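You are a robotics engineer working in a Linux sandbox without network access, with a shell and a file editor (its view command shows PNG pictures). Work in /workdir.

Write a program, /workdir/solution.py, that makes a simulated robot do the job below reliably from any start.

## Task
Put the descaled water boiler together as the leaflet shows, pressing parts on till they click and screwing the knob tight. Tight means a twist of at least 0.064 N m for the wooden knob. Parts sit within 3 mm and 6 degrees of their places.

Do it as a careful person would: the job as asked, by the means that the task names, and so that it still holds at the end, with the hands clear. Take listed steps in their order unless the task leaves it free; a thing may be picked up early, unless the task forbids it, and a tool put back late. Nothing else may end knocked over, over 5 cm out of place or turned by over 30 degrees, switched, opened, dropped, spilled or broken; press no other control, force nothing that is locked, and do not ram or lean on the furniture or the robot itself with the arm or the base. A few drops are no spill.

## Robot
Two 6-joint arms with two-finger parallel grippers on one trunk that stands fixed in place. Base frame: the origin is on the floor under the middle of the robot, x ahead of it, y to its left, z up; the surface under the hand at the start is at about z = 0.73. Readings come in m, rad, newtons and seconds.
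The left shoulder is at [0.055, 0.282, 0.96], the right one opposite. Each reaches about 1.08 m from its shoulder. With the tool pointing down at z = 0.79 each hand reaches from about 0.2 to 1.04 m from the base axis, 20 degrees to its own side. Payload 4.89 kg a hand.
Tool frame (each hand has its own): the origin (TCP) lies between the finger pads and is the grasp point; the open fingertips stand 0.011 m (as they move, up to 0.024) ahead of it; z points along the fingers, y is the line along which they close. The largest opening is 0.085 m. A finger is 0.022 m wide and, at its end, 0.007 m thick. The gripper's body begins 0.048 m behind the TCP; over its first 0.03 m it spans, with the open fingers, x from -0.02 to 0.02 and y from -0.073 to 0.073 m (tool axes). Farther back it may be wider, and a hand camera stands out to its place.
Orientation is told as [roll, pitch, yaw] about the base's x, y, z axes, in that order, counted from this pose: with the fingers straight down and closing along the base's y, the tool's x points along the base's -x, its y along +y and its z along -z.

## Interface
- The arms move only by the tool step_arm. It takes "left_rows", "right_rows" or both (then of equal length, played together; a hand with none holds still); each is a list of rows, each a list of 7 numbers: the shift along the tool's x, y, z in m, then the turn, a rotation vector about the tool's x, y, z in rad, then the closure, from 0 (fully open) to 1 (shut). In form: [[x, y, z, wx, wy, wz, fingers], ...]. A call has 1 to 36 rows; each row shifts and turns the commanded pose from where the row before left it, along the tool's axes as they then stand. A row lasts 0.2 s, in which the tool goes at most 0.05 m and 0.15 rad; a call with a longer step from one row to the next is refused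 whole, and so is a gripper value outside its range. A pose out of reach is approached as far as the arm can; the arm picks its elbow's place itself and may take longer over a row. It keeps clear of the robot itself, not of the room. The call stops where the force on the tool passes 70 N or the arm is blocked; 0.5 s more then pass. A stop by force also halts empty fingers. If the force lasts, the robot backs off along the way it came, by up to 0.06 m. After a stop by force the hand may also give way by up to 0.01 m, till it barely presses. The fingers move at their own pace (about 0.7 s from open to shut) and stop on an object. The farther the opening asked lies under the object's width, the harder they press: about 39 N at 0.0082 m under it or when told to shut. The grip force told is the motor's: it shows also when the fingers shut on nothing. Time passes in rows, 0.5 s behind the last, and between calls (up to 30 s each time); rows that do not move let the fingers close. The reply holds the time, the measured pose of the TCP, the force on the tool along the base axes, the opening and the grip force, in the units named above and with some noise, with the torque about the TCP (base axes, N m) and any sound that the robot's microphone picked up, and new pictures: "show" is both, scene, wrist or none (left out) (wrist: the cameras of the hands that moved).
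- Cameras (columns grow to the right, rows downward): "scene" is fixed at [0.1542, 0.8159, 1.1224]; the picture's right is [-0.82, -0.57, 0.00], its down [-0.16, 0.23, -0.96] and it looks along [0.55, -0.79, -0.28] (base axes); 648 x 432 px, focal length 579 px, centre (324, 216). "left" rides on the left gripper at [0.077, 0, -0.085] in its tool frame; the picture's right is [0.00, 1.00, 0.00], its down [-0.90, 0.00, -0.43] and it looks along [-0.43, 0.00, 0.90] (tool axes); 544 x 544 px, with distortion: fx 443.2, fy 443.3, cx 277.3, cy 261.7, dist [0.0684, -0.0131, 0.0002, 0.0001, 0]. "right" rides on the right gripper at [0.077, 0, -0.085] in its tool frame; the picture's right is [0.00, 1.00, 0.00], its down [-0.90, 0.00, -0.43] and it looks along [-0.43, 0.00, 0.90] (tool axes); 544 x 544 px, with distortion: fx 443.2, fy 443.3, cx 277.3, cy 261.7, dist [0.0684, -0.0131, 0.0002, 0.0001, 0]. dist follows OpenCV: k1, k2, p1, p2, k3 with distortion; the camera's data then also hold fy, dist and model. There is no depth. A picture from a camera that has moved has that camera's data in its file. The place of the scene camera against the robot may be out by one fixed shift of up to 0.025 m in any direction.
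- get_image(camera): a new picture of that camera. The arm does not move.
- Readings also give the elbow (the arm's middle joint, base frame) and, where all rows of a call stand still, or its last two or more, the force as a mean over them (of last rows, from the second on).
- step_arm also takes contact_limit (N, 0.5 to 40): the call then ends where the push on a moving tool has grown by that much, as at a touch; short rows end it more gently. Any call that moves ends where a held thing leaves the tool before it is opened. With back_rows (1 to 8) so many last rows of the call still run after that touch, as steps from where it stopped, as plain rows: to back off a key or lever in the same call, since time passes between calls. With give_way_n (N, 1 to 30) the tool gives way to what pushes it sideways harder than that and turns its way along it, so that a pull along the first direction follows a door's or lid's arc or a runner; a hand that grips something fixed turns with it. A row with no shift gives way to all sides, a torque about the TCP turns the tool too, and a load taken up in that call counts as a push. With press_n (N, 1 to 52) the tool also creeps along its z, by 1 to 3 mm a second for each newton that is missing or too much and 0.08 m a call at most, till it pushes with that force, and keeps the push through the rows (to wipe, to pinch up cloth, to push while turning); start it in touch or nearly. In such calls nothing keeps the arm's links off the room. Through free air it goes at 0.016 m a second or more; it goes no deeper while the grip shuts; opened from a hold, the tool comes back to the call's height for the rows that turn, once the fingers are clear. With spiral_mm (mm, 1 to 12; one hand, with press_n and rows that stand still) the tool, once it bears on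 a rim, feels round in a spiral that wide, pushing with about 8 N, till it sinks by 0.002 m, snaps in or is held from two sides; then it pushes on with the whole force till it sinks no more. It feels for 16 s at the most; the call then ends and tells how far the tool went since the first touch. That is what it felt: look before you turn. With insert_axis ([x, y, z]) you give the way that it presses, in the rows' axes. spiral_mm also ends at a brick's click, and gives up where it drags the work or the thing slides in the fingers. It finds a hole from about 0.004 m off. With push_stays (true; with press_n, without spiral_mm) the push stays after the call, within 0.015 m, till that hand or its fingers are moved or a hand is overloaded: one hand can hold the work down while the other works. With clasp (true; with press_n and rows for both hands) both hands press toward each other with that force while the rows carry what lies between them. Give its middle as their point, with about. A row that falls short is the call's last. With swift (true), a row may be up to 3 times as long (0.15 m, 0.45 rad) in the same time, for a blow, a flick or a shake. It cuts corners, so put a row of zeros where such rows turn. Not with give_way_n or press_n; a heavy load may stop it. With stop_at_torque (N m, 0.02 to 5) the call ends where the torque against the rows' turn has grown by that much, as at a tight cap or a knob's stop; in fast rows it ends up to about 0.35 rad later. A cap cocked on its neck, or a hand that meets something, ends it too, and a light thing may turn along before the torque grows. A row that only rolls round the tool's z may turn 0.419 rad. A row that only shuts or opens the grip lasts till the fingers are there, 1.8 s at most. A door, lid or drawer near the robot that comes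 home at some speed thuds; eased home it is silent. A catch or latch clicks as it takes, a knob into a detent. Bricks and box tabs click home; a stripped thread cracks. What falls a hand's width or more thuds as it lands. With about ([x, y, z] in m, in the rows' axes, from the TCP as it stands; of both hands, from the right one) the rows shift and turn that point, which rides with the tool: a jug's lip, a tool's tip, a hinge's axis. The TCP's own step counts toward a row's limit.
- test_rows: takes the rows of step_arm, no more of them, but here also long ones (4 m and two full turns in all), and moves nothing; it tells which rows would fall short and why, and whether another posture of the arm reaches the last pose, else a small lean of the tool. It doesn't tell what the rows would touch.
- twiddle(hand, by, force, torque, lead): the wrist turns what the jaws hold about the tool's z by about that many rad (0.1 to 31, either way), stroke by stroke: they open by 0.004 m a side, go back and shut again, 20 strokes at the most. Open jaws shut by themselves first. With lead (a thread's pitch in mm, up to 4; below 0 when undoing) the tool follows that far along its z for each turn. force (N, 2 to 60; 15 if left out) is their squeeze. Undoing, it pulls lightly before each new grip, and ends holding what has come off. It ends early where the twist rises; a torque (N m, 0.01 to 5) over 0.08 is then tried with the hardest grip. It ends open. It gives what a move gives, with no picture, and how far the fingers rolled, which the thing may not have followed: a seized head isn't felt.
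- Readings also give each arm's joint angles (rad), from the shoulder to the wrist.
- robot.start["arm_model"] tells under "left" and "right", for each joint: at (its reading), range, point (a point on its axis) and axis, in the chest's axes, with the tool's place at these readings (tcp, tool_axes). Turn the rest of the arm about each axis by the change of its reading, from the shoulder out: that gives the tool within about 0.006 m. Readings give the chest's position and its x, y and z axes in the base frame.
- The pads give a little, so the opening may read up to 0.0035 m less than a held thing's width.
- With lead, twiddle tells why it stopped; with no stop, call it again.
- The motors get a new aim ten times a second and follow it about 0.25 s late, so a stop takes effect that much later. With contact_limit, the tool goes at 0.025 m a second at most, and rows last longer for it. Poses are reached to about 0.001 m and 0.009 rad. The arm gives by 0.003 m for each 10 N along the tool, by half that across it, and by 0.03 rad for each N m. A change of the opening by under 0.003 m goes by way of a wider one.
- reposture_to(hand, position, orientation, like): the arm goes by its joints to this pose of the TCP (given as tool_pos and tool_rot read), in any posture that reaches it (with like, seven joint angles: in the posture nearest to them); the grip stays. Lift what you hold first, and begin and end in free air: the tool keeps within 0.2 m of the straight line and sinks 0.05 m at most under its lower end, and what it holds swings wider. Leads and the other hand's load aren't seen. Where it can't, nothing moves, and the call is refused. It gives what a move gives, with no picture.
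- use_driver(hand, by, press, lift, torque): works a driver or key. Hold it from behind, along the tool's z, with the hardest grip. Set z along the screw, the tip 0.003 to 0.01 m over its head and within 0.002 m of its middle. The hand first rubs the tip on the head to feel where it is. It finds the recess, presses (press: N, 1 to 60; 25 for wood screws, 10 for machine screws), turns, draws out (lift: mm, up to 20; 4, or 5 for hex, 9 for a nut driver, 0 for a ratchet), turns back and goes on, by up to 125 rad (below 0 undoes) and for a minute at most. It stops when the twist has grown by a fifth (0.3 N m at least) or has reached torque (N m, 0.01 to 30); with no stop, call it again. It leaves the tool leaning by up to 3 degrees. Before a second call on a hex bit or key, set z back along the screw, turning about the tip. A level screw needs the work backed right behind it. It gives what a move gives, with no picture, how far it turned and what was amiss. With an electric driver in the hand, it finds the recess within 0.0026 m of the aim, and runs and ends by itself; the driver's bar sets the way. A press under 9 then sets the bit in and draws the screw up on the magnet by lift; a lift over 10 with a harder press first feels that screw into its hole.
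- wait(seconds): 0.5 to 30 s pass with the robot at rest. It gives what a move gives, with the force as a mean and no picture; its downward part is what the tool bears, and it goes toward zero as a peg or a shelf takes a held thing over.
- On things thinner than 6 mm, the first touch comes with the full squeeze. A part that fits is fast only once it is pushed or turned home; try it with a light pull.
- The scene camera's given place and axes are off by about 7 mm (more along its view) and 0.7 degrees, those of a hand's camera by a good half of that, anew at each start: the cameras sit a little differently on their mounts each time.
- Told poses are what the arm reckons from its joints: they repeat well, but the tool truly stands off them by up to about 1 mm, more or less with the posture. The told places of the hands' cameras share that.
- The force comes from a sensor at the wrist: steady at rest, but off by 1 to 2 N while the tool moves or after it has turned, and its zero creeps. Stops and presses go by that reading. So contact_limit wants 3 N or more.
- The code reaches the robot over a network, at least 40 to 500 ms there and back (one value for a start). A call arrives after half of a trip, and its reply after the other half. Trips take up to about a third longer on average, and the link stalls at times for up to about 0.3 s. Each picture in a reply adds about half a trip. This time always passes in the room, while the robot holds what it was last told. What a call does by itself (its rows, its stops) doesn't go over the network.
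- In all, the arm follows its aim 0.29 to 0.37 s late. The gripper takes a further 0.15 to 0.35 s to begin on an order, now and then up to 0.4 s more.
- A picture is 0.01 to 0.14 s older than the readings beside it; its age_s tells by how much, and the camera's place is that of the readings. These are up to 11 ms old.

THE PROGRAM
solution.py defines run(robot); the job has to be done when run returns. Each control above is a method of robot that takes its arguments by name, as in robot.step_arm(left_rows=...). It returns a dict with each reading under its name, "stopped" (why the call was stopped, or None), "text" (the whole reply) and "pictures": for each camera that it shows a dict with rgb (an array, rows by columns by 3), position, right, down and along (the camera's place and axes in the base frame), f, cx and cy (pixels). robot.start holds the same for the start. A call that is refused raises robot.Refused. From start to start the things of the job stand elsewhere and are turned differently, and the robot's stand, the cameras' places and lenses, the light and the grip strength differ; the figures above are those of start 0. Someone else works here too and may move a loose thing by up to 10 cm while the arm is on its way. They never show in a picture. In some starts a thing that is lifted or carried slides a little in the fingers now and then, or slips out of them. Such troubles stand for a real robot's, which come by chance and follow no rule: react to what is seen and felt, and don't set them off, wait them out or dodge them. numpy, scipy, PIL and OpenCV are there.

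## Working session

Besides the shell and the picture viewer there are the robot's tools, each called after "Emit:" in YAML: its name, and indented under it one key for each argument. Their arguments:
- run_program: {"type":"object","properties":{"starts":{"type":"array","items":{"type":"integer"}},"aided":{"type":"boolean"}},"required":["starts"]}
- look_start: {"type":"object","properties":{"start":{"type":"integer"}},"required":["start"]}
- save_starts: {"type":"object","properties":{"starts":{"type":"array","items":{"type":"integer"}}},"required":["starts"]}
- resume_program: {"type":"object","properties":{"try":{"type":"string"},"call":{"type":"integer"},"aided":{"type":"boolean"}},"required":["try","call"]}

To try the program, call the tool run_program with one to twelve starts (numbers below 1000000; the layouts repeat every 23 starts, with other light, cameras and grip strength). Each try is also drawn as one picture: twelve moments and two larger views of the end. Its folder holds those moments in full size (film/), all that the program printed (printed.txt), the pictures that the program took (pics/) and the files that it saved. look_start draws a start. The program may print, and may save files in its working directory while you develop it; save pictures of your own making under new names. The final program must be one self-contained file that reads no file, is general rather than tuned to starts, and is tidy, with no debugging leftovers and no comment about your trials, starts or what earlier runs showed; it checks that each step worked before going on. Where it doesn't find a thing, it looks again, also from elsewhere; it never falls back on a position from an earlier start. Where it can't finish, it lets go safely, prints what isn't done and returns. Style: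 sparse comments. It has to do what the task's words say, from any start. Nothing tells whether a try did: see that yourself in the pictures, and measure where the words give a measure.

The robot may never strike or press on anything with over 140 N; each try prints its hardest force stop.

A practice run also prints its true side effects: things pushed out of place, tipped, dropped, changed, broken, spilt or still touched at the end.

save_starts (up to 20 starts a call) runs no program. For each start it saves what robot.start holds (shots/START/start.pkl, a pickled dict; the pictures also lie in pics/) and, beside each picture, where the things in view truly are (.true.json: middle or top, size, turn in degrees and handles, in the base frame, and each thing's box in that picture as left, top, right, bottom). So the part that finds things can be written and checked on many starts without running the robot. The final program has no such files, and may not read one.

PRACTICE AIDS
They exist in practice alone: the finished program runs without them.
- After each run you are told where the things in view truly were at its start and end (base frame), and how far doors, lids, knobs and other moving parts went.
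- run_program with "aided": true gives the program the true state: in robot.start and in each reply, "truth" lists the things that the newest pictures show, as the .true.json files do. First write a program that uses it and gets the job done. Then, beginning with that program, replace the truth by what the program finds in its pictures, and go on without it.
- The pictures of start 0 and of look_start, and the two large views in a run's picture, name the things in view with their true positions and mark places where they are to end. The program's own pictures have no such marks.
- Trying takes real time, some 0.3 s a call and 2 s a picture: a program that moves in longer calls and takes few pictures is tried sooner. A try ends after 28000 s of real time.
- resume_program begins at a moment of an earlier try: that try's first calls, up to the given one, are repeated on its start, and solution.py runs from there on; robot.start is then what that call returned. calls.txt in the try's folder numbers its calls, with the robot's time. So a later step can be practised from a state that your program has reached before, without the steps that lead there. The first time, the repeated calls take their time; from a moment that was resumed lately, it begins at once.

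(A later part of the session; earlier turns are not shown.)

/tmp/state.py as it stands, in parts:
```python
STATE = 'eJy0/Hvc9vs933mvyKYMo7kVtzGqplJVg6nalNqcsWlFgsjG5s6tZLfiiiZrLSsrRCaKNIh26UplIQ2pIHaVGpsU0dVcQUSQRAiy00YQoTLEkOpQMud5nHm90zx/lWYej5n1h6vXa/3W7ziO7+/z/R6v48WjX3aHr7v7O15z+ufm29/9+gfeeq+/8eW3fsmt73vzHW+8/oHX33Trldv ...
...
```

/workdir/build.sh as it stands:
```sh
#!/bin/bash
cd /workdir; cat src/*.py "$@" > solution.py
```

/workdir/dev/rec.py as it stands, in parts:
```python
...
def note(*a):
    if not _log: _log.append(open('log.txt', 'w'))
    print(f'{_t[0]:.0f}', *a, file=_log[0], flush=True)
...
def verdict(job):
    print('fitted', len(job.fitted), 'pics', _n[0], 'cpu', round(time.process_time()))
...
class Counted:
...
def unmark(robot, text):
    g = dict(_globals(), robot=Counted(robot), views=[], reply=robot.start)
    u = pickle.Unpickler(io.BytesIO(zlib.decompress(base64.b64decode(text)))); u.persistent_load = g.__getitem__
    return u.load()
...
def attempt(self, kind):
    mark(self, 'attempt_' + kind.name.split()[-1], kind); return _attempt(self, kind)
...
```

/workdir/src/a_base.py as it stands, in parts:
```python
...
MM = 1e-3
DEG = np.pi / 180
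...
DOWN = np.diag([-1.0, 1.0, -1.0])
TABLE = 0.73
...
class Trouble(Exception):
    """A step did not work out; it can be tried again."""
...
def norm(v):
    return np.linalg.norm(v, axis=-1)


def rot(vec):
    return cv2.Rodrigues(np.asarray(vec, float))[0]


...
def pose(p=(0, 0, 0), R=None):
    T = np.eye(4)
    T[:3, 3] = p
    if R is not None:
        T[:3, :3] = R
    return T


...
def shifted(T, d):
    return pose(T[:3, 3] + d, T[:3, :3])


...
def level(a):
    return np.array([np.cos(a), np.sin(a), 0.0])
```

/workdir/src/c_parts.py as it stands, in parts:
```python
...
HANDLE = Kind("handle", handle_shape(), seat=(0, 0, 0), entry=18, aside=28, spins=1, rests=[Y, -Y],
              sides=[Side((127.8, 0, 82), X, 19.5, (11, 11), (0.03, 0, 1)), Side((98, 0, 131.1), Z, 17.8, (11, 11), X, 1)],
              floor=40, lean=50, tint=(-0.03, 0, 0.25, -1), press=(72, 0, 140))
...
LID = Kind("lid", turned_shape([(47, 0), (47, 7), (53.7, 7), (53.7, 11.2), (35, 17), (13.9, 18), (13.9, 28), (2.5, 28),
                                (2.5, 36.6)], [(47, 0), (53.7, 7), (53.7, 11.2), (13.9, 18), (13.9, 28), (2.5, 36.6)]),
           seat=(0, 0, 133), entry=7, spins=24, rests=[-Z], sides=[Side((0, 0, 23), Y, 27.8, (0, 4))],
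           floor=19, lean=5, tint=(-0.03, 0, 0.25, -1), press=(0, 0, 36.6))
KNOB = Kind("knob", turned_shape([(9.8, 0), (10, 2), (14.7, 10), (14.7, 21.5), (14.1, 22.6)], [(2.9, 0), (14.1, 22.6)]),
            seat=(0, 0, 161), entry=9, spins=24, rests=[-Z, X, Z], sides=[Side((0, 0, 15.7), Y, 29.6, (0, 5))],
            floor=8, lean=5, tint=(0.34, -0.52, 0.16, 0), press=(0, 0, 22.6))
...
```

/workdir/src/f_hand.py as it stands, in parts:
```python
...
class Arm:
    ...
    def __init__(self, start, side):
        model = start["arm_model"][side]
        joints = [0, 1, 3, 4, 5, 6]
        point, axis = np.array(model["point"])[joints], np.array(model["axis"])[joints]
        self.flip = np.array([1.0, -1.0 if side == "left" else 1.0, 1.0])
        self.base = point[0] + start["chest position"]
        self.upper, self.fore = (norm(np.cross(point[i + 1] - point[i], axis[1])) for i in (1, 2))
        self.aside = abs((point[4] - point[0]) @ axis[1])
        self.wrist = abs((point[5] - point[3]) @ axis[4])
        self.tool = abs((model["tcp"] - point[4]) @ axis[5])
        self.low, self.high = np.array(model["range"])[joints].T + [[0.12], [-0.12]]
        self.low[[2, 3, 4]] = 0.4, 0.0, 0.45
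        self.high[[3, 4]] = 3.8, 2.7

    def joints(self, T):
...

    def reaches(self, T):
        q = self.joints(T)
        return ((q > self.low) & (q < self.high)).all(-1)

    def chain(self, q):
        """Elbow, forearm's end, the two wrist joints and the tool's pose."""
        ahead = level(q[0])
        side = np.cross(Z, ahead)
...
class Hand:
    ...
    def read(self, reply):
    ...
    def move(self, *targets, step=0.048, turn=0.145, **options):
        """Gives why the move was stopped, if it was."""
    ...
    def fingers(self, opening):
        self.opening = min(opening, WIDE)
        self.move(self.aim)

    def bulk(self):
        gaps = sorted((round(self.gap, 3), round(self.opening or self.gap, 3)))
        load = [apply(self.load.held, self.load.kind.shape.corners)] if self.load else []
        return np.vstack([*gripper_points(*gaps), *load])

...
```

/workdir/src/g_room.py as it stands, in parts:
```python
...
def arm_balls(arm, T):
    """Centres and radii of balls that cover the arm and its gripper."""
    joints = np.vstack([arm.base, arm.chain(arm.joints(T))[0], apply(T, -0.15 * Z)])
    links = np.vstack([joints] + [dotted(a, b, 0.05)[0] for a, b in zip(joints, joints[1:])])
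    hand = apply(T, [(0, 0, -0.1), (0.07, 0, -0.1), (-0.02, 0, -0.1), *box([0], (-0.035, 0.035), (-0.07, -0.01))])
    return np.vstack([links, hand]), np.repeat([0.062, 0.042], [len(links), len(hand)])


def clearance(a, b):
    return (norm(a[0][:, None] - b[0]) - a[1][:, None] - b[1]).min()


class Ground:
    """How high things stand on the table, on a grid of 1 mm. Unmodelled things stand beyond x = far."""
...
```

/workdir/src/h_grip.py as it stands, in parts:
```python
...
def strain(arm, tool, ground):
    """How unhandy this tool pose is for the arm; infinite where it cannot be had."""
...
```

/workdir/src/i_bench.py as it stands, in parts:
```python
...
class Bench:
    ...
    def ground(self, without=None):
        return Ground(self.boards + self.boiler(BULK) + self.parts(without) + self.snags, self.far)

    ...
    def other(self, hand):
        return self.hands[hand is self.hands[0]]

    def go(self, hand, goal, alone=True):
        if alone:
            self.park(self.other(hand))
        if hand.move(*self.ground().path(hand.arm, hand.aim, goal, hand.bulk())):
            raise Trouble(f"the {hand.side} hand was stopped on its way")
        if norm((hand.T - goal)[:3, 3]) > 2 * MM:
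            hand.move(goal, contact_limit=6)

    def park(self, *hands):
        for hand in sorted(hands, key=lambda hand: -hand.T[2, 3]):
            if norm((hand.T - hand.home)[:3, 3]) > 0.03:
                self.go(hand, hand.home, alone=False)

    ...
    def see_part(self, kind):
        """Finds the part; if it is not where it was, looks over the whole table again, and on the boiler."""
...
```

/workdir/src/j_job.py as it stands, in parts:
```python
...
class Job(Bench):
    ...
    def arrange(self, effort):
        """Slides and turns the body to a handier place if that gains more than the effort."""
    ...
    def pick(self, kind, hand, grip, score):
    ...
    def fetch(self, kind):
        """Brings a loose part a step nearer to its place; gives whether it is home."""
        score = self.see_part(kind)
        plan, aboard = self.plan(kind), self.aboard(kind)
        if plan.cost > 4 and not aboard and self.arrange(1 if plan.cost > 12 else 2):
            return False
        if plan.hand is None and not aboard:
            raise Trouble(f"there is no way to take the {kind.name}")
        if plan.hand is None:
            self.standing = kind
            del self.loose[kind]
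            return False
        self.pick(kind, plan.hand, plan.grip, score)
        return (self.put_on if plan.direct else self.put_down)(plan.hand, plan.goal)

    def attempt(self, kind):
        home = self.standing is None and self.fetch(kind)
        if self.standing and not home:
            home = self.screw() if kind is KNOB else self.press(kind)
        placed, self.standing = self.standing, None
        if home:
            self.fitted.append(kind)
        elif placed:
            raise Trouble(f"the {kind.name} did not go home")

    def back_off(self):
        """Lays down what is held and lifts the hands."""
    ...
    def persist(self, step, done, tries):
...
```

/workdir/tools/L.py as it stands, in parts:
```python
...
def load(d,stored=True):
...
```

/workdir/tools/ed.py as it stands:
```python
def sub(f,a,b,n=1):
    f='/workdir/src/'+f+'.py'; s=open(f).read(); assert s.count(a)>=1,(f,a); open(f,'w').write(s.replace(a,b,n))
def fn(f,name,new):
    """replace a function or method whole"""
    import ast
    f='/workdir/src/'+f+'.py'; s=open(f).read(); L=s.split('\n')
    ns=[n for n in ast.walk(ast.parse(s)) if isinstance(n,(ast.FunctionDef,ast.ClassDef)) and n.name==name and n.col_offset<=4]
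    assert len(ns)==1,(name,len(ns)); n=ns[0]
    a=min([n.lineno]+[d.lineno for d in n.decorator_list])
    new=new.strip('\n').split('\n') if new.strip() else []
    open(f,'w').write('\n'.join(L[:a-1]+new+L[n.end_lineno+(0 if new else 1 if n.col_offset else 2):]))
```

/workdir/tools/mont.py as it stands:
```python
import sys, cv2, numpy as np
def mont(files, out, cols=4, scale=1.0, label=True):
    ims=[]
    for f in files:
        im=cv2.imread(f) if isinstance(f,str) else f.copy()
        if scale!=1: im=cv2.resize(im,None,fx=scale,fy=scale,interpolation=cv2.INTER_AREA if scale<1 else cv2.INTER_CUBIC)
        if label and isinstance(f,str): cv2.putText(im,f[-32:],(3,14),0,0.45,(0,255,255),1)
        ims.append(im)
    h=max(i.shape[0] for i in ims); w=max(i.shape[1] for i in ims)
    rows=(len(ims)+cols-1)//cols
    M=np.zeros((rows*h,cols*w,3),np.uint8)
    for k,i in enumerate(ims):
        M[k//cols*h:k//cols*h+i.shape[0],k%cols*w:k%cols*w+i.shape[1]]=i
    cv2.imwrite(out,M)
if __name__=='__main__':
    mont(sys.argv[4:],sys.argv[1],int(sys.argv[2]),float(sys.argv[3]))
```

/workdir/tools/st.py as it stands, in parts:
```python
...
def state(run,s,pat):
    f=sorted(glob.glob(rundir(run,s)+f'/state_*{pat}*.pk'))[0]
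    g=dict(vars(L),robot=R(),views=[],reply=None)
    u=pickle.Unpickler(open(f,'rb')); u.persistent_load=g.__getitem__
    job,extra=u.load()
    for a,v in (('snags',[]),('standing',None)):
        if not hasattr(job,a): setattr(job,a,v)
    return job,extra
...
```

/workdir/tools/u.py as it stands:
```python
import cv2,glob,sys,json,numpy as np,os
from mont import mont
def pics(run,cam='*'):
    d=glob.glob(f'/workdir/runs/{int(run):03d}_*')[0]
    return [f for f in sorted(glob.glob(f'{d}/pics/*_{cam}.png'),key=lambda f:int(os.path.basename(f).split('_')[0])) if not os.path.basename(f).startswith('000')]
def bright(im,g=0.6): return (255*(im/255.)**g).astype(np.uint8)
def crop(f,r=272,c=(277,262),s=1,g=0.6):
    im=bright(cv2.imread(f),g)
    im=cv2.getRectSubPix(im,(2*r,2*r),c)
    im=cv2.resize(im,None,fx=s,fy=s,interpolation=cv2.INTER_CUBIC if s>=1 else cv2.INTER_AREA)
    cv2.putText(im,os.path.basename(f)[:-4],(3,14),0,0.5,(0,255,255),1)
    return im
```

```bash
cd /workdir && W=200 ./lg 25 100 | sed -n 1,200p | grep -n -A22 "close switch cover" | head -40; cat tools/ov.py
```

```text
49:436 close switch cover 63 [(0.49, -0.0), (0.48, -0.1)] 1 [ 0.428  -0.2796  0.7378] [173.9  90.  -90. ] 
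50-436 direct switch cover 2.78
51-436 plan ('left', array([  0. , -16.6,  30.6]), array([ 0.  ,  0.71, -0.71]), array([ 0.7 , -0.07, -0.71]), array([-0.7 ,  0.07, -0.71]))
52-455 hover 65 0.0 [0. 0.]
53-455 TROUBLE the switch cover has moved
54:475 close switch cover 66 [(0.54, 0.0), (0.51, 0.0)] 1 [ 0.4278 -0.279   0.7386] [177.1  90.  -90. ] 
55-475 direct switch cover 2.79
56-475 plan ('left', array([  0. , -16.6,  30.6]), array([ 0.  ,  0.71, -0.71]), array([ 0.71, -0.04, -0.71]), array([-0.71,  0.04, -0.71]))
57-492 hover 68 0.0 [0. 0.]
58-492 TROUBLE the switch cover has moved
59:513 close switch cover 69 [(0.54, 0.0), (0.5, 0.0)] 1 [ 0.4276 -0.279   0.7388] [176.9  90.  -90. ] 
60-513 direct switch cover 2.79
61-513 plan ('left', array([  0. , -16.6,  30.6]), array([ 0.  ,  0.71, -0.71]), array([ 0.71, -0.04, -0.71]), array([-0.71,  0.04, -0.71]))
62-530 hover 71 0.0 [0. 0.]
63-530 TROUBLE the switch cover has moved
64:550 close switch cover 72 [(0.49, 0.0), (0.45, 0.0)] 1 [ 0.4276 -0.2787  0.7394] [177.4  90.  -90. ] 
65-550 direct switch cover 2.8
66-550 plan ('left', array([  0. , -16.6,  30.6]), array([ 0.  ,  0.71, -0.71]), array([ 0.71, -0.03, -0.71]), array([-0.71,  0.03, -0.71]))
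67-567 hover 74 0.0 [0. 0.]
68-567 TROUBLE the switch cover has moved
69:587 close switch cover 75 [(0.51, 0.0), (0.46, 0.0)] 1 [ 0.4275 -0.2786  0.7397] [177.4  90.  -90. ] 
70-587 direct switch cover 2.8
71-587 plan ('left', array([  0. , -16.6,  30.6]), array([ 0.  ,  0.71, -0.71]), array([ 0.71, -0.03, -0.71]), array([-0.71,  0.03, -0.71]))
72-603 hover 77 0.0 [0. 0.]
73-603 TROUBLE the switch cover has moved
74:623 close switch cover 78 [(0.53, 0.0), (0.5, 0.0)] 1 [ 0.4275 -0.279   0.7387] [177.4  90.  -90. ] 
75-623 direct switch cover 2.8
76-623 plan ('left', array([  0. , -16.6,  30.6]), array([ 0.  ,  0.71, -0.71]), array([ 0.71, -0.03, -0.71]), array([-0.71,  0.03, -0.71]))
77-639 hover 80 0.0 [0. 0.]
78-639 TROUBLE the switch cover has moved
79:660 close switch cover 81 [(0.54, 0.0), (0.49, 0.0)] 1 [ 0.4276 -0.279   0.7389] [177.1  90.  -90. ] 
80-660 direct switch cover 2.79
81-660 plan ('left', array([  0. , -16.6,  30.6]), array([ 0.  ,  0.71, -0.71]), array([ 0.71, -0.04, -0.71]), array([-0.71,  0.04, -0.71]))
82-677 hover 83 0.0 [0. 0.]
83-677 TROUBLE the switch cover has moved
84:698 close switch cover 84 [(0.56, 0.0), (0.51, 0.0)] 1 [ 0.4276 -0.2791  0.7389] [176.7  90.  -90. ] 
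85-698 direct switch cover 2.79
86-698 plan ('left', array([  0. , -16.6,  30.6]), array([ 0.  ,  0.71, -0.71]), array([ 0.71, -0.04, -0.71]), array([-0.71,  0.04, -0.71]))
87-715 hover 86 0.0 [0. 0.]
88-715 TROUBLE the switch cover has moved
from L import *
# ov.py RUN START SIZE name:view ...
d=rundir(sys.argv[1],sys.argv[2]); V=load(d); K=pickle.load(open(d+'/kept.pk','rb')); S={k.name:k.shape for k in KINDS}; S['body']=BODY
ims=[]; size=int(sys.argv[3])
for a in sys.argv[4:]:
    nm,n=a.split(':'); dots=not n.endswith('-'); n=int(n.rstrip('-'))
    k=[k for k in K if k[0]==n and nm in k[1]][-1]; V[n].mount.offset=k[3]
    ims.append(overlay(V[n],S[k[1]],k[2],size,0.55,dots=dots))
mont(ims,'/workdir/v/a.png',min(len(ims),1400//size),1)
```

```bash
cd /workdir && cat tools/L.py | head -60; cat tools/vw.py; cd tools && python3 vw.py 25 100 63 64 65 2>&1 | tail -3; cd ..; ./lg 25 100 436 456
```

```text
import glob,pickle,json,os,sys,time
for f in sorted(glob.glob('/workdir/src/*.py')): exec(compile(open(f).read(),f,'exec'))
from mont import mont
from u import bright
np.set_printoptions(precision=4,suppress=True,linewidth=200)
def rundir(n,s=None): return sorted(glob.glob(f'/workdir/runs/{int(n):03d}_start{"*" if s is None else s}'))[0]
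def load(d,stored=True):
    M={'left':Mount(),'right':Mount()}; V=[]
    for f in sorted(glob.glob(d+'/v*.pkl')):
        p=pickle.load(open(f,'rb')); pic=dict(p['pic']); pic['rgb']=cv2.imdecode(pic['rgb'],1)
        v=View(pic,M[p['side']]); v.tool,v.gap,v.told=p['tool'],p['gap'],p['tool']@p['camera']; v.side=p['side']; v.truth={t['name']:t for t in p['truth'] or []}; v.name=int(f[-7:-4])
        if 'between_fingers' in dir(v): v.between_fingers(p['tool'],p['gap'])
        if stored: M[p['side']].offset=p['offset']
        V.append(v)
    return V
def truth(s):
    out={}
    for k in range(s%23,40,23):
      for f in glob.glob(f'/workdir/shots/{s if s<40 else k}/pics/*.true.json'):
        d=json.load(open(f))
        for t in (d if isinstance(d,list) else d['things']): out.setdefault(t['name'],t)
    return out
def overlay(v,shape,T,size=300,g=0.6,pad=12,dots=True):
    pts,uv,n=v.edges_of(shape,T)
    if len(uv)==0: return np.zeros((size,size,3),np.uint8)
    c=(uv.min(0)+uv.max(0))/2; r=(uv.max(0)-uv.min(0)).max()/2+pad; s=size/2/r
    M=np.array([[s,0,size/2-s*c[0]],[0,s,size/2-s*c[1]]])
    im=cv2.warpAffine(bright(v.rgb[...,::-1],g),M,(size,size),flags=cv2.INTER_CUBIC)
    if dots:
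        for p in uv: cv2.circle(im,tuple(np.int32((M@[*p,1])*16)),10,(0,255,0),-1,cv2.LINE_AA,4)
    cv2.putText(im,str(getattr(v,'name','')),(3,14),0,0.5,(0,255,255),1)
    return im
def show(T): return f"{T[:3,3]} {Rotation.from_matrix(T[:3,:3]).as_euler('xyz',degrees=True).round(1)}"
def oldviews(run):
    from u import pics
    M={'left':Mount(),'right':Mount()}
    M['left'].offset=nudge(np.array([-0.1,-4.15,6.05,0.33,-0.31,-0.35])); M['right'].offset=nudge(np.array([-3.03,-2.55,2.56,-0.04,-0.06,-0.04]))
    out={}
    for f in pics(run):
        n,c=os.path.basename(f)[:-4].split('_')
        if c in M:
            j=json.load(open(f[:-4]+'.json')); j['rgb']=cv2.imread(f)[...,::-1]
            out[int(n)]=View(j,M[c]); out[int(n)].name=n
    return out
NM=dict(zip(KINDS,['scale filter','steam tube','water boiler handle','switch cover','lamp lens','water boiler lid','wooden knob']))
import pickle,glob,cv2,numpy as np,sys
from mont import mont
from u import bright
def img(f):
    d=pickle.load(open(f,'rb')); im=cv2.imdecode(d['pic']['rgb'],1)[...,::-1].copy(); im=bright(im,0.7); cv2.putText(im,f[-22:-4],(3,18),0,0.7,(0,255,255),2); return im
if __name__=='__main__':
    mont([img(f) for f in sys.argv[3:]],'/workdir/v/a.png',int(sys.argv[1]),float(sys.argv[2]))
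    d=pickle.load(open(f,'rb')); im=cv2.imdecode(d['pic']['rgb'],1)[...,::-1].copy(); im=bright(im,0.7); cv2.putText(im,f[-22:-4],(3,18),0,0.7,(0,255,255),2); return im
                  ~~~~^^^^^^^^
FileNotFoundError: [Errno 2] No such file or directory: '63'
436    mv r 17  [ 0.4179 -0.2779  0.8047] err [-0.3  0.3  0.1] 4 F [4. 4. 4.] gap 85.3  
436 close switch cover 63 [(0.49, -0.0), (0.48, -0.1)] 1 [ 0.428  -0.2796  0.7378] [173.9  90.  -90. ] 
436 direct switch cover 2.78
436 plan ('left', array([  0. , -16.6,  30.6]), array([ 0.  ,  0.71, -0.71]), array([ 0.7 , -0.07, -0.71]), array([-0.7 ,  0.07, -0.71]))
444    mv r 20  [ 0.3995 -0.5404  1.0793] err [-0.5 -0.4 -0.7] 2 F [-0. -0. -1.] gap 85.3  
454    mv l 37  [ 0.4003 -0.2748  0.9098] err [  2.7   1.6 125.4] 8 F [-1.  0.  1.] gap 35.3  
455    mv l 3 6 [ 0.4002 -0.2748  0.9097] err [  2.6   1.6 125.3] 8 F [ 1.  0. -0.] gap 35.3  
455 hover 65 0.0 [0. 0.]
455 TROUBLE the switch cover has moved
456    mv l 1  [ 0.4002 -0.2748  0.9097] err [0. 0. 0.] 0 F [ 0.  0. -0.] gap 44.3  
```

```bash
cd /workdir && ls runs/025_start100 | grep -v "^v[0-9]" | head -50; awk '$0 ~ /45[0-9]\./' runs/025_start100/calls.txt | cut -c1-300 | head; cat res.sh; cat tools/tr.py | head -30; cat tools/st.py; grep -h "mv " runs/0{1,2}*/log.txt | python3 -c "
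import sys,re
n=0
for l in sys.stdin:
    m=re.search(r'mv (\w) (\d+) (\S*) ?\[(.*?)\] err \[(.*?)\] (\d+) F.*gap \S+ (.*)',l)
    if not m: continue
    e=[float(x) for x in m[5].split()]; n+=1
    if not m[3] and max(map(abs,e))>4 and not m[7].strip(): print(l.strip()[:150])
print(n)
" | awk '!s[$4 $6 $7]++' | tail -40
```

```text
calls.txt
film
film.png
kept.pk
log.txt
pics
printed.txt
solution.py
state_041_attempt_filter.pk
state_054_attempt_filter.pk
state_098_insert_filter.pk
state_111_attempt_tube.pk
state_127_insert_tube.pk
state_131_attempt_handle.pk
state_147_insert_handle.pk
state_160_attempt_cover.pk
state_171_attempt_cover.pk
state_184_attempt_cover.pk
state_197_attempt_cover.pk
state_210_attempt_cover.pk
state_222_attempt_cover.pk
state_234_attempt_cover.pk
state_247_attempt_cover.pk
state_260_attempt_cover.pk
state_273_attempt_cover.pk
166 452.4 s step_arm
167 453.5 s step_arm
168 454.7 s step_arm
169 455.0 s get_image
170 456.5 s step_arm
171 458.1 s step_arm
#!/bin/bash
# res.sh RUN START CALL experiment.py : builds a solution that goes on from a marked state
cd /workdir; f=$(ls $(printf "runs/%03d_start%s/state_%03d_" $1 $2 $3)*.pk | head -1); echo $f
python3 -c "
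import sys,base64,zlib
print('STATE =', repr(base64.b64encode(zlib.compress(open('$f','rb').read())).decode())); print('_calls[0] =', $3)" > /tmp/state.py
./build.sh dev/rec.py /tmp/state.py $4
import sys,glob,pickle
d=sorted(glob.glob(f'/workdir/runs/{int(sys.argv[1]):03d}_start{sys.argv[2]}'))[0]
last={}
for f in sorted(glob.glob(d+'/v*.pkl')):
    p=pickle.load(open(f,'rb'))
    for t in p['truth'] or []:
        if any(a in t['name'] for a in sys.argv[3:]):
            s=str({k:v for k,v in t.items() if k not in('box','size','name') and 'box' not in k})
            if last.get(t['name'])!=s: print(f[-7:-4],t['name'],s)
            last[t['name']]=s
"""load a pickled job state offline"""
from L import *
import L, io, sys, types
L.note=lambda *a:print(*a)
for n in ('keep','log_move'): setattr(L,n,lambda *a,**k:None)
L.against_truth=lambda *a:''
class R:
    Refused=KeyError
def state(run,s,pat):
    f=sorted(glob.glob(rundir(run,s)+f'/state_*{pat}*.pk'))[0]
    g=dict(vars(L),robot=R(),views=[],reply=None)
    u=pickle.Unpickler(open(f,'rb')); u.persistent_load=g.__getitem__
    job,extra=u.load()
    for a,v in (('snags',[]),('standing',None)):
        if not hasattr(job,a): setattr(job,a,v)
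    return job,extra
def kept(run,s,view,name):
    return [T for j,n,T,o in pickle.load(open(rundir(run,s)+'/kept.pk','rb')) if j==view and name in n][0]
208    mv r 1  [ 0.6642 -0.3569  0.7815] err [0.5 0.5 4.1] 10 F [7. 6. 8.] gap 66.0
597    mv l 16  [0.3968 0.5336 1.0766] err [-3.2 -6.4 -3.4] 17 F [-3. -4. -1.] gap 0.0
122    mv l 3  [0.6752 0.1681 0.8873] err [1.2 0.3 8.4] 10 F [ 1.  0. 16.] gap 4.0
125    mv l 3  [0.6742 0.1678 0.9145] err [-1.2 -0.1 -8. ] 14 F [ 1. -0.  0.] gap 23.9
227    mv l 1  [0.6183 0.1212 0.8875] err [ -0.7   2.1 -14.4] 20 F [-0. -3.  8.] gap 35.9
236    mv l 3  [0.6159 0.1466 0.9049] err [-1.4  0.5 -7.5] 9 F [ 0.  0. -0.] gap 44.8
418    mv l 1  [0.6861 0.0211 0.8946] err [-0.1 -2.6 -4.8] 22 F [-3.  0.  6.] gap 26.8
174    mv l 1  [0.6617 0.27   0.7832] err [0.4 0.2 4.6] 11 F [ 1. -2.  8.] gap 66.0
454    mv l 37  [ 0.4003 -0.2748  0.9098] err [  2.7   1.6 125.4] 8 F [-1.  0.  1.] gap 35.3
491    mv l 38  [ 0.4052 -0.2736  0.9102] err [  8.    3.9 125.1] 11 F [-3.  1.  1.] gap 35.3
528    mv l 38  [ 0.4042 -0.2732  0.9105] err [  7.2   4.2 125.1] 7 F [-2. -0.  1.] gap 35.3
566    mv l 38  [ 0.4064 -0.2723  0.9112] err [  9.4   5.  125.2] 8 F [-2. -0.  0.] gap 35.3
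602    mv l 37  [ 0.4052 -0.2729  0.9108] err [  8.3   4.3 124.5] 12 F [-0.  0. -0.] gap 35.3
638    mv l 38  [ 0.405  -0.2729  0.9101] err [  8.    4.7 124.8] 11 F [-0.  0.  0.] gap 35.3
676    mv l 37  [ 0.4061 -0.2729  0.9097] err [  9.    4.5 124.2] 15 F [-2.  1.  1.] gap 35.3
713    mv l 37  [ 0.4044 -0.2716  0.9081] err [  7.4   5.7 122.6] 18 F [-2.  1.  1.] gap 35.3
751    mv l 37  [ 0.4065 -0.2715  0.9088] err [  9.3   5.8 123.3] 14 F [-2.  0.  0.] gap 35.3
789    mv l 38  [ 0.4031 -0.2715  0.9103] err [  6.2   5.9 124.7] 8 F [-3.  0.  1.] gap 35.3
319    mv r 1  [ 0.6302 -0.0466  0.8945] err [ 0.3 -3.7 -4.9] 7 F [-0.  0.  4.] gap 16.7
6223grep: runs/01*/log.txt: No such file or directory
```

```bash
cd /workdir && cat > dev/exp.py <<'EOF'
def run(robot):
    job, (kind,) = unmark(robot, STATE)
    job.see_part(kind)
    plan = job.plan(kind)
    hand = plan.hand
    job.park(*job.hands)
    def test(hand, goal):
        path = job.ground().path(hand.arm, hand.aim, goal, hand.bulk())
        rows = hand.rows(path[len(path) % 2 == 0::2], 1, 1)
        return robot.test_rows(**{hand.side + '_rows': rows}), rows
    r, rows = test(hand, plan.grip.tool)
    print(hand.side, hand.arm.joints(plan.grip.tool), {k: v for k, v in r.items() if k != 'pictures'})
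    rng = np.random.default_rng(0); ground = Ground([], 0.9); out = []
    job.loose = {}; job.boards = []; job.body = None
    while len(out) < 500:
        hand = job.hands[rng.integers(2)]
        R = rot(level(rng.uniform(0, 7)) * rng.uniform(0, 63) * DEG) @ rot(Z * rng.uniform(0, 7)) @ DOWN
        T = pose((rng.uniform(0.3, 0.55) if len(out) % 3 else rng.uniform(0.3, 0.9), rng.uniform(-0.55, 0.55), rng.choice([0.76, 0.76, 0.9])), R)
        s = strain(hand.arm, T, ground)
        if s < 5:
            try:
                r, rows = test(hand, T)
            except robot.Refused as e:
                r = dict(text='REFUSED ' + str(e))
            out.append((hand.side, T, s, len(rows), {k: v for k, v in r.items() if k != 'pictures'}))
    pickle.dump(out, open('tests.pk', 'wb'))
EOF
./res.sh 25 100 160 dev/exp.py
```

```text
runs/025_start100/state_160_attempt_cover.pk
```

Emit:
resume_program:
  try: "025_start100"
  call: 160

```text
start 100: the program ran to its end; ended at 636 s after 510 calls; force stops 0; side effects: none; picture: runs/026_start100/film.png
truly, at the start (base frame, m): water boiler body middle [0.597, -0.032, 0.8], turned -14.0 degrees; scale filter middle [0.62, 0.169, 0.742], turned 155.0 degrees; steam tube middle [0.479, 0.129, 0.789], turned -88.0 degrees; water boiler handle middle [0.564, -0.227, 0.75], turned -91.0 degrees; switch cover middle [0.419, -0.279, 0.738], turned 87.0 degrees; lamp lens middle [0.601, -0.307, 0.748], turned -56.0 degrees; water boiler lid middle [0.441, 0.301, 0.756], turned 139.0 degrees; wooden knob middle [0.7, 0.105, 0.741], turned -158.0 degrees; boiler handle board middle [0.579, -0.279, 0.738], turned -91.0 degrees; boiler lid board middle [0.545, 0.222, 0.744], turned -88.0 degrees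; cup middle [0.814, -0.167, 0.767], turned -86.0 degrees; saucer middle [0.813, -0.15, 0.741], turned -90.0 degrees; silver sachet middle [0.783, -0.005, 0.733]
truly, at the end (base frame, m): water boiler body middle [0.597, -0.032, 0.8], turned -14.0 degrees; scale filter middle [0.566, -0.024, 0.825], turned -14.0 degrees; steam tube middle [0.625, -0.039, 0.805], turned -134.0 degrees; water boiler handle middle [0.693, -0.056, 0.807], turned -14.0 degrees; switch cover middle [0.419, -0.279, 0.738], turned 87.0 degrees; lamp lens middle [0.601, -0.307, 0.748], turned -56.0 degrees; water boiler lid middle [0.441, 0.301, 0.756], turned 139.0 degrees; wooden knob middle [0.701, 0.104, 0.741], turned -159.0 degrees
truly, parts that move: kettle lid turns from 0 (shut) to 82 (open) degrees: -0 at the start, -0 to -0 on the way, -0 at the end
left [1.1327 0.9961 1.4985 2.9871 2.2101 0.8383] {'stopped': None, 'text': 'left hand would fall short: row 18 (row 18: the arm would meet the other arm; short by 0.111 m and 0.017 rad; no clear posture reaches the last pose from here; it does with the tool turned by [-0.175, 0.017, -0.192] rad about the base axes)', 'left hand would fall short': 'row 18 (row 18: the arm would meet the other arm; short by 0.111 m and 0.017 rad; no clear posture reaches the last pose from here; it does with the tool turned by [-0.175, 0.017, -0.192] rad about the base axes)'}
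```

```bash
cd /workdir/tools && cat > /tmp/t.py <<'EOF'
from st import *
import re, collections
job,_=state(25,100,'160')
out=pickle.load(open('/workdir/runs/026_start100/tests.pk','rb'))
H={h.side:h for h in job.hands}
rows=[]
for side,T,s,n,r in out:
    h=H[side]; o=job.other(h)
    c=clearance(arm_balls(h.arm,T),arm_balls(o.arm,o.home))
    B=arm_balls(h.arm,T); J=h.arm.chain(h.arm.joints(T))[0]
    bad='fall short' in r['text'] or 'REF' in r['text']
    rows.append((bad,c))
    if bad: print(side[0],T[:3,3].round(2),round(s,1),'clr',round(c,3),'minx',J[1:,0].min().round(2),'q',h.arm.joints(T).round(1),re.sub(r'.*?\(row','',r['text'])[:90])
print(out[0][4]); print(sorted(round(c,3) for b,c in rows if not b)[:20])
h=H['left'];o=H['right'];q=np.array([1.1327,0.9961,1.4985,2.9871,2.2101,0.8383]);T=h.arm.chain(q)[1]
print([round(clearance(arm_balls(h.arm,shifted(T,z*Z)),arm_balls(o.arm,o.home)),3) for z in (0,0.05,0.11,0.155,0.2)])
EOF
python3 /tmp/t.py 2>&1 || PYTHONPATH=. python3 /tmp/t.py
```

```text
Traceback (most recent call last):
  File "/tmp/t.py", line 1, in <module>
    from st import *
ModuleNotFoundError: No module named 'st'Traceback (most recent call last):
  File "/tmp/t.py", line 1, in <module>
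    from st import *
  File "/workdir/tools/st.py", line 2, in <module>
    from L import *
  File "/workdir/tools/L.py", line 2, in <module>
    for f in sorted(glob.glob('/workdir/src/*.py')): exec(compile(open(f).read(),f,'exec'))
                                                     ~~~~^^^^^^^^^^^^^^^^^^^^^^^^^^^^^^^^^^
  File "/workdir/src/a_base.py", line 6, in <module>
    import cv2
ModuleNotFoundError: No module named 'cv2'
```

```bash
cd /workdir/tools && cat > ../py <<'EOF'
#!/bin/bash
PYTHONPATH=/workdir/tools:$PYTHONPATH python3 "$@"
EOF
chmod +x ../py; ../py /tmp/t.py
```

```text
r [0.42 0.27 0.76] 0.7 clr 0.077 minx 0.2 q [1.2 1.1 1.1 2.  2.6 0.8]  18: the arm would meet the robot's body; short by 0.035 m and 0.052 rad; no clear posture
r [ 0.53 -0.41  0.9 ] 0.7 clr 0.596 minx 0.4 q [0.2 0.4 2.2 2.5 2.6 1.1]  8: the arm would meet the robot's body; short by 0.012 m and 0.052 rad; no clear posture 
r [ 0.8  -0.26  0.9 ] 0.8 clr 0.542 minx 0.65 q [0.3 0.9 1.2 2.  2.7 1.2]  10: the arm would meet the robot's body; short by 0.036 m and 0.105 rad; no clear posture
r [ 0.55 -0.09  0.9 ] 0.6 clr 0.355 minx 0.32 q [ 0.7  0.6  1.9  2.7  2.6 -2.3]  12: the arm would meet the robot's body; short by 0.031 m and 0.122 rad; no clear posture
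r [0.33 0.27 0.76] 0.2 clr 0.173 minx 0.17 q [1.1 0.9 1.8 3.5 1.9 1.3]  18: the arm would meet the robot's body; short by 0.011 m and 0.0 rad; no clear posture r
r [0.33 0.34 0.76] 0.4 clr 0.086 minx 0.24 q [ 1.2  1.1  0.9  1.8  1.9 -2. ]  20: the arm would meet the other arm; short by 0.065 m and 0.035 rad; no clear posture re
r [0.32 0.34 0.76] 0.5 clr 0.071 minx 0.13 q [1.2 1.1 1.5 3.2 2.1 0.5]  19: the arm would meet the other arm; short by 0.038 m and 0.035 rad; no clear posture re
r [ 0.49 -0.22  0.76] 0.8 clr 0.443 minx 0.29 q [0.6 0.8 2.2 2.9 2.6 1.3]  7: the arm would meet the robot's body; short by 0.004 m and 0.017 rad; no clear posture 
l [ 0.32 -0.24  0.76] 0.4 clr 0.066 minx 0.17 q [1.2 0.9 1.4 2.2 2.1 1.5]  17: the arm would meet the other arm; short by 0.114 m and 0.017 rad; no clear posture re
r [0.35 0.44 0.9 ] 0.7 clr 0.012 minx 0.15 q [1.3 1.  0.9 2.5 2.2 0.5]  21: the arm would meet the other arm; short by 0.084 m and 0.07 rad; no clear posture rea
l [0.33 0.35 0.9 ] 0.2 clr 0.388 minx 0.11 q [-1.  -0.7  2.7  1.6  1.  -1. ]  5: the arm would meet the robot's body; short by 0.043 m and 0.087 rad; no clear posture 
l [ 0.48 -0.35  0.9 ] 0.6 clr 0.091 minx 0.24 q [ 1.1  1.   1.1  2.7  2.4 -2.2]  20: the arm would meet the other arm; short by 0.027 m and 0.035 rad; no clear posture re
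l [ 0.45 -0.37  0.76] 0.9 clr 0.07 minx 0.28 q [1.1 1.3 0.7 2.  2.2 2.2]  21: the arm would meet the other arm; short by 0.026 m and 0.0 rad; no clear posture reac
l [ 0.34 -0.39  0.76] 0.5 clr 0.072 minx 0.22 q [1.2 1.1 0.9 2.1 1.9 2. ]  21: the arm would meet the other arm; short by 0.104 m and 0.017 rad; no clear posture re
r [0.45 0.35 0.76] 0.4 clr 0.083 minx 0.22 q [ 1.2  1.2  1.   2.5  2.5 -1.3]  20: the arm would meet the other arm; short by 0.178 m and 0.07 rad; no clear posture rea
l [0.48 0.34 0.76] 0.8 clr 0.527 minx 0.3 q [0.4 0.8 2.3 3.1 2.7 1.5]  8: the arm would meet the robot's body; short by 0.009 m and 0.052 rad; no clear posture 
l [ 0.31 -0.07  0.76] 0.2 clr 0.141 minx 0.14 q [ 1.2  0.7  1.8  2.2  2.4 -0.3]  13: the arm would meet the other arm; short by 0.1 m and 0.035 rad; no clear posture reac
l [ 0.32 -0.28  0.76] 0.3 clr -0.004 minx 0.13 q [ 1.3  1.   1.2  2.   2.4 -0.4]  18: the arm would meet the other arm; short by 0.025 m and 0.035 rad; no clear posture re
r [0.45 0.25 0.76] 0.4 clr 0.132 minx 0.24 q [1.1 1.  1.3 2.6 2.4 0.2]  18: the arm would meet the other arm; short by 0.054 m and 0.017 rad; no clear posture re
{'stopped': None, 'text': 'every row is in reach', 'every row is in reach': ''}
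[np.float64(0.027), np.float64(0.037), np.float64(0.038), np.float64(0.041), np.float64(0.049), np.float64(0.056), np.float64(0.056), np.float64(0.065), np.float64(0.074), np.float64(0.076), np.float64(0.08), np.float64(0.081), np.float64(0.083), np.float64(0.084), np.float64(0.084), np.float64(0.084), np.float64(0.089), np.float64(0.096), np.float64(0.098), np.float64(0.1)]
[np.float64(0.115), np.float64(0.113), np.float64(0.116), np.float64(0.119), np.float64(0.124)]
```

```bash
cd /workdir/tools && cat > /tmp/t.py <<'EOF'
from st import *
job,_=state(25,100,'160')
out=pickle.load(open('/workdir/runs/026_start100/tests.pk','rb'))
H={h.side:h for h in job.hands}
Q=np.array([H[s].arm.joints(T) for s,T,*_ in out]); bad=np.array(['fall short' in o[4]['text'] for o in out])
for j,edges in ((0,[-2,-0.8,-0.5,0.9,1.0,1.05,1.1,1.15,1.2,2]),(1,[-2,-0.6,-0.4,-0.2,0,2]),(2,[0,0.6,0.8,2.4,2.5,2.6,2.7,3]),(3,[0,0.5,1,3,3.4,3.8]),(4,[0.4,0.55,0.7,2.4,2.5,2.55,2.6,2.65,2.7])):
    print(j,[(a,int(bad[(Q[:,j]>a)&(Q[:,j]<=b)].sum()),int(((Q[:,j]>a)&(Q[:,j]<=b)).sum())) for a,b in zip(edges,edges[1:])])
h=H['left'];print(h.arm.low,h.arm.high,h.arm.base)
for p in ((0.4,0.54,1.08),(0.35,0.43,1.08),(0.35,0.22,1.08),(0.35,0.01,1.08),(0.4,-0.1,0.76),(0.5,-0.1,0.9),(0.45,-0.2,0.9)): print(p,h.arm.joints(pose(p,DOWN)))
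EOF
../py /tmp/t.py; cat mc.py
```

```text
0 [(-2, 1, 12), (-0.8, 0, 27), (-0.5, 5, 385), (0.9, 0, 38), (1.0, 0, 11), (1.05, 1, 13), (1.1, 3, 5), (1.15, 6, 6), (1.2, 3, 3)]
1 [(-2, 1, 2), (-0.6, 0, 4), (-0.4, 0, 3), (-0.2, 0, 17), (0, 18, 474)]
2 [(0, 0, 1), (0.6, 1, 22), (0.8, 17, 398), (2.4, 0, 27), (2.5, 0, 22), (2.6, 1, 24), (2.7, 0, 6)]
3 [(0, 0, 0), (0.5, 0, 4), (1, 16, 435), (3, 2, 42), (3.4, 1, 19)]
4 [(0.4, 0, 1), (0.55, 0, 15), (0.7, 10, 466), (2.4, 3, 11), (2.5, 0, 1), (2.55, 1, 1), (2.6, 3, 3), (2.65, 2, 2)]
[-2.8471 -1.5381  0.4     0.      0.45   -2.9343] [2.8471 1.8348 2.7423 3.8    2.7    2.9343] [0.0601 0.4199 0.9601]
(0.4, 0.54, 1.08) [-0.7205 -0.3756  2.0317  1.6562  1.5708 -0.7205]
(0.35, 0.43, 1.08) [-0.515  -0.5848  2.1363  1.5514  1.5708 -0.515 ]
(0.35, 0.22, 1.08) [ 0.2133 -0.3992  2.0457  1.6464  1.5708  0.2133]
(0.35, 0.01, 1.08) [ 0.6851 -0.0072  1.7394  1.7323  1.5708  0.6851]
(0.4, -0.1, 0.76) [0.7743 0.6386 1.8007 2.4393 1.5708 0.7743]
(0.5, -0.1, 0.9) [0.6705 0.5449 1.5073 2.0521 1.5708 0.6705]
(0.45, -0.2, 0.9) [0.8253 0.6573 1.3185 1.9758 1.5708 0.8253]
"""random displacements of parts: is there a plan?"""
from st import *
import warnings; warnings.simplefilter('ignore')
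L.note=lambda *a:None
rng=np.random.default_rng(int(sys.argv[1])); n=bad=0; t0=time.time()
ds=[d for d in sorted(glob.glob('/workdir/runs/02[13]_*')) if glob.glob(d+'/state_*attempt_filter*')]
while time.time()-t0<float(sys.argv[2]):
    d=ds[rng.integers(len(ds))]; run,s=d.split('/')[-1].split('_start')
    job,_=state(run,s,'attempt_filter'); k=KINDS[rng.choice([0,2,3,4,5,6])]
    if k not in job.loose: continue
    job.fitted=KINDS[:KINDS.index(k)]
    for f in job.fitted: job.loose.pop(f,None)
    g=job.ground(k); p=apply(job.loose[k],k.shape.middle)+rng.uniform(0.03,0.1)*level(rng.uniform(0,7))
    r=rng.integers(len(k.rests)) if rng.random()<0.5 and k is not HANDLE else np.argmin(k.rests@job.loose[k][2,:3])
    if k is HANDLE: T=turned(shifted(job.loose[k],(p-apply(job.loose[k],k.shape.middle))*[1,1,0]),Z*rng.normal(0,0.6),p)
    else: T=resting(k,k.rests[r],rng.uniform(0,7),p,job.level_at(p))
    pts=apply(T,skin([q/MM for q in k.shape.pieces],3))
    if not -1.5*MM<g.room(pts,g.near)<1.5*MM or outside(job.table,p)>0: continue
    job.loose[k]=T; n+=1; steps=[]
    def sb(hand,tools,width,goal): job.body=goal
    job.shift_body=sb
    for i in range(6):
        plan=job.plan(k)
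        if plan.cost>4 and job.arrange(1 if plan.cost>12 else 2): steps.append('arr'); continue
        steps.append(round(plan.cost,1))
        if plan.direct: break
        job.loose[k]=plan.goal
    if not(plan.direct and plan.hand) or len(steps)>4:
        bad+=1; print(s,k.name,r,p,'yaw',round(heading(T[:3,2])/DEG),'body',job.body[:2,3],round(heading(job.body[:3,0])/DEG),steps,flush=True)
        pickle.dump((run,s,KINDS.index(k),T),open(f'/tmp/bad{sys.argv[1]}_{bad}.pk','wb'))
print(n,bad)
```

```bash
cd /workdir && cat > /tmp/e3.py <<'EOF'
from ed import *
sub('f_hand', '''        self.low[[2, 3, 4]] = 0.4, 0.0, 0.45
        self.high[[3, 4]] = 3.8, 2.7
''', '''        self.low[[1, 2, 3, 4]] = -0.55, 0.4, 0.0, 0.5
        self.high[[0, 3, 4]] = 1.0, 3.8, 2.52
        self.tried = []
''')
fn('f_hand', 'reaches', '''
    def reaches(self, T):
        """Whether the pose is within the joints' limits and has not been tried twice in vain."""
        q = self.joints(T)
        tries = sum((norm((T - U)[..., :2, 3]) < 0.035) & (abs(T - U)[..., :3].max((-2, -1)) < 0.2) for U in self.tried)
        return ((q > self.low) & (q < self.high)).all(-1) & (tries < 2)
''')
sub('i_bench', '''            hand.move(goal, contact_limit=6)
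''', '''            hand.move(goal, contact_limit=6)
        if norm((hand.T - goal)[:3, 3]) > 8 * MM:
            hand.arm.tried += [goal, goal]
            raise Trouble(f"the {hand.side} hand fell short")
''')
sub('j_job', '''        self.pick(kind, plan.hand, plan.grip, score)
''', '''        plan.hand.arm.tried.append(plan.grip.tool)
        self.pick(kind, plan.hand, plan.grip, score)
''')
sub('j_job', '''            self.fitted.append(kind)
''', '''            self.fitted.append(kind)
            for hand in self.hands:
                hand.arm.tried = []
''')
EOF
./py /tmp/e3.py; sed -i 's/    return job,extra/    for h in job.hands: h.arm.low[[1,4]]=-0.55,0.5; h.arm.high[[0,4]]=1.0,2.52; h.arm.tried=[]\n    return job,extra/' tools/st.py
sed -i 's/def sb(hand,tools,width,goal): job.body=goal/def sb(hand,tools,width): job.body=tools[-1]@inv(tools[0])@job.body/; s/02\[13\]_/02[1345]_/' tools/mc.py
cat > /tmp/sl.py <<'EOF'
import glob,re
for f in sorted(glob.glob('/workdir/runs/*/log.txt')):
    L=open(f).read().split('\n'); t0=None; body=None; seen=[]
    for i,l in enumerate(L):
        if ' hover ' in l: t0=int(l.split()[0]); seen=[]
        if ' in hand ' in l or ' probe ' in l: seen.append(l.split()[1])
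        if 'slipped' in l: print(f.split('/')[3], l.split('the ')[1][:14], 'dt', int(l.split()[0])-t0, seen, L[i-1][:100])
EOF
python3 /tmp/sl.py; ls runs | wc -l; nproc; (for i in 1 2 3; do ./py tools/mc.py $i 240 > /tmp/mc$i.txt 2>&1 & done; wait); cat /tmp/mc?.txt
```

```text
021_start0 scale filter s dt 14 [] 127    mv l 29  [0.5119 0.3991 0.9189] err [  0.6  -9.7 133.2] 107 F [ -6. -12.   9.] gap 0.0 row 27
021_start0 lid slipped ou dt 10 [] 655    mv l 13  [0.6881 0.0503 0.9429] err [-0.8 -1.2 -0.6] 4 F [ 2.  2. -2.] gap 0.0 row 13 (left h
021_start17 knob slipped o dt 6 [] 874    mv l 3  [0.6888 0.1834 0.8048] err [ 0.5  0.6 -0.4] 2 F [ 0. -0. -1.] gap 5.9  
021_start35 scale filter s dt 10 [] 110    mv l 17  [0.7033 0.196  0.8122] err [ 129.7 -143.5   14.1] 1405 F [ 1.  1. -2.] gap 0.0 row 2
021_start38 lid slipped ou dt 8 [] 593    mv l 17  [0.8342 0.2997 0.9508] err [194.2  18.4 152.6] 812 F [ 0.  0. -0.] gap 0.0 row 7 (le
021_start38 lid slipped ou dt 6 [] 682    mv l 3  [0.8892 0.2894 0.8109] err [-0.3  0.1 -0.7] 2 F [ 1.  0. -1.] gap 0.0  
023_start29 scale filter s dt 8 [] 228    mv l 13  [0.7093 0.3474 0.9268] err [ 48.8 -31.5 128.4] 181 F [ 0. -0. -3.] gap 0.0 row 10 (l
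024_start42 lid slipped ou dt 7 [] 502    mv l 3  [0.8331 0.2843 0.8156] err [ 0.3 -0.   0.1] 1 F [-1.  0. -0.] gap 0.0 row 3 (left han
024_start44 lid slipped ou dt 8 [] 618    mv l 15  [0.8146 0.2534 0.9431] err [ 74.4 126.8   0.1] 424 F [ 0. -1. -0.] gap 0.0 row 12 (l
024_start46 scale filter s dt 12 [] 117    mv l 29  [0.5076 0.4092 0.7915] err [1.1 1.  5.1] 4 F [-1. -0. -8.] gap 28.1 row 29 (left han
024_start61 lid slipped ou dt 8 [] 546    mv l 14  [0.7136 0.1262 0.9407] err [  6.3 191.2  -2.7] 348 F [-1.  0.  1.] gap 0.0 row 10 (l
025_start100 scale filter s dt 10 [] 136    mv r 29  [0.599  0.155  0.9269] err [ 50.  175.2 -29.6] 2806 F [-2. -2. -1.] gap 0.0 row 9 (r
46
2
73 0
84 0
96 0
```

```bash
cd /workdir && cat > dev/drop.py <<'EOF'

# practice only: lets go of the load part of the way to the boiler
_go = Bench.go
_drops = {}
def go(self, hand, goal, alone=True):
    if hand.load and _drops.get(hand.load.kind) and goal[2, 3] > TABLE + 0.11:
        f = _drops[hand.load.kind].pop()
        self.park(self.other(hand))
        path = self.ground().path(hand.arm, hand.aim, goal, hand.bulk())
        n = next(i for i, T in enumerate(path) if norm((T @ hand.load.held - goal @ hand.load.held)[:2, 3]) <= f + 1e-6)
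        hand.move(*path[:n + 1])
        name, hand.load = hand.load.kind.name, None
        hand.fingers(hand.gap + 0.012); hand.fingers(0)
        note('FORCED', name, round(f, 3))
        raise Trouble(f"the {name} was let go {f:.3f} off")
    return _go(self, hand, goal, alone)
Bench.go = go
def run(robot):
    robot = Counted(robot)
    rng = np.random.default_rng(int(robot.start['pictures']['left']['rgb'].sum()))
    _drops.update({k: [max(rng.uniform(*r), 0) for r in rs] for k, rs in DROPS.items()})
    job = Job(robot)
    job.persist(job.first_look, lambda: True, 3)
    job.persist(lambda: job.arrange(2), lambda: True, 3)
    for kind in ORDER:
        try:
            job.persist(lambda: job.attempt(kind), lambda: kind in job.fitted, 10)
        except Lost as reason:
            print('LOST', kind.name, reason); note('LOST', reason)
            job.back_off(); job.standing = None; job.loose.pop(kind, None)
            if kind in (HANDLE, LID): break
    job.park(*job.hands)
    verdict(job)
EOF
cat > /tmp/cfg.py <<'EOF'
ORDER = [LID, KNOB]
DROPS = {LID: [(-0.01, 0.02), (0.02, 0.05), (0.05, 0.11)], KNOB: [(-0.01, 0.04)]}
EOF
./build.sh dev/rec.py dev/drop.py /tmp/cfg.py; python3 -c "import solution"
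```

```text
(no output)
```

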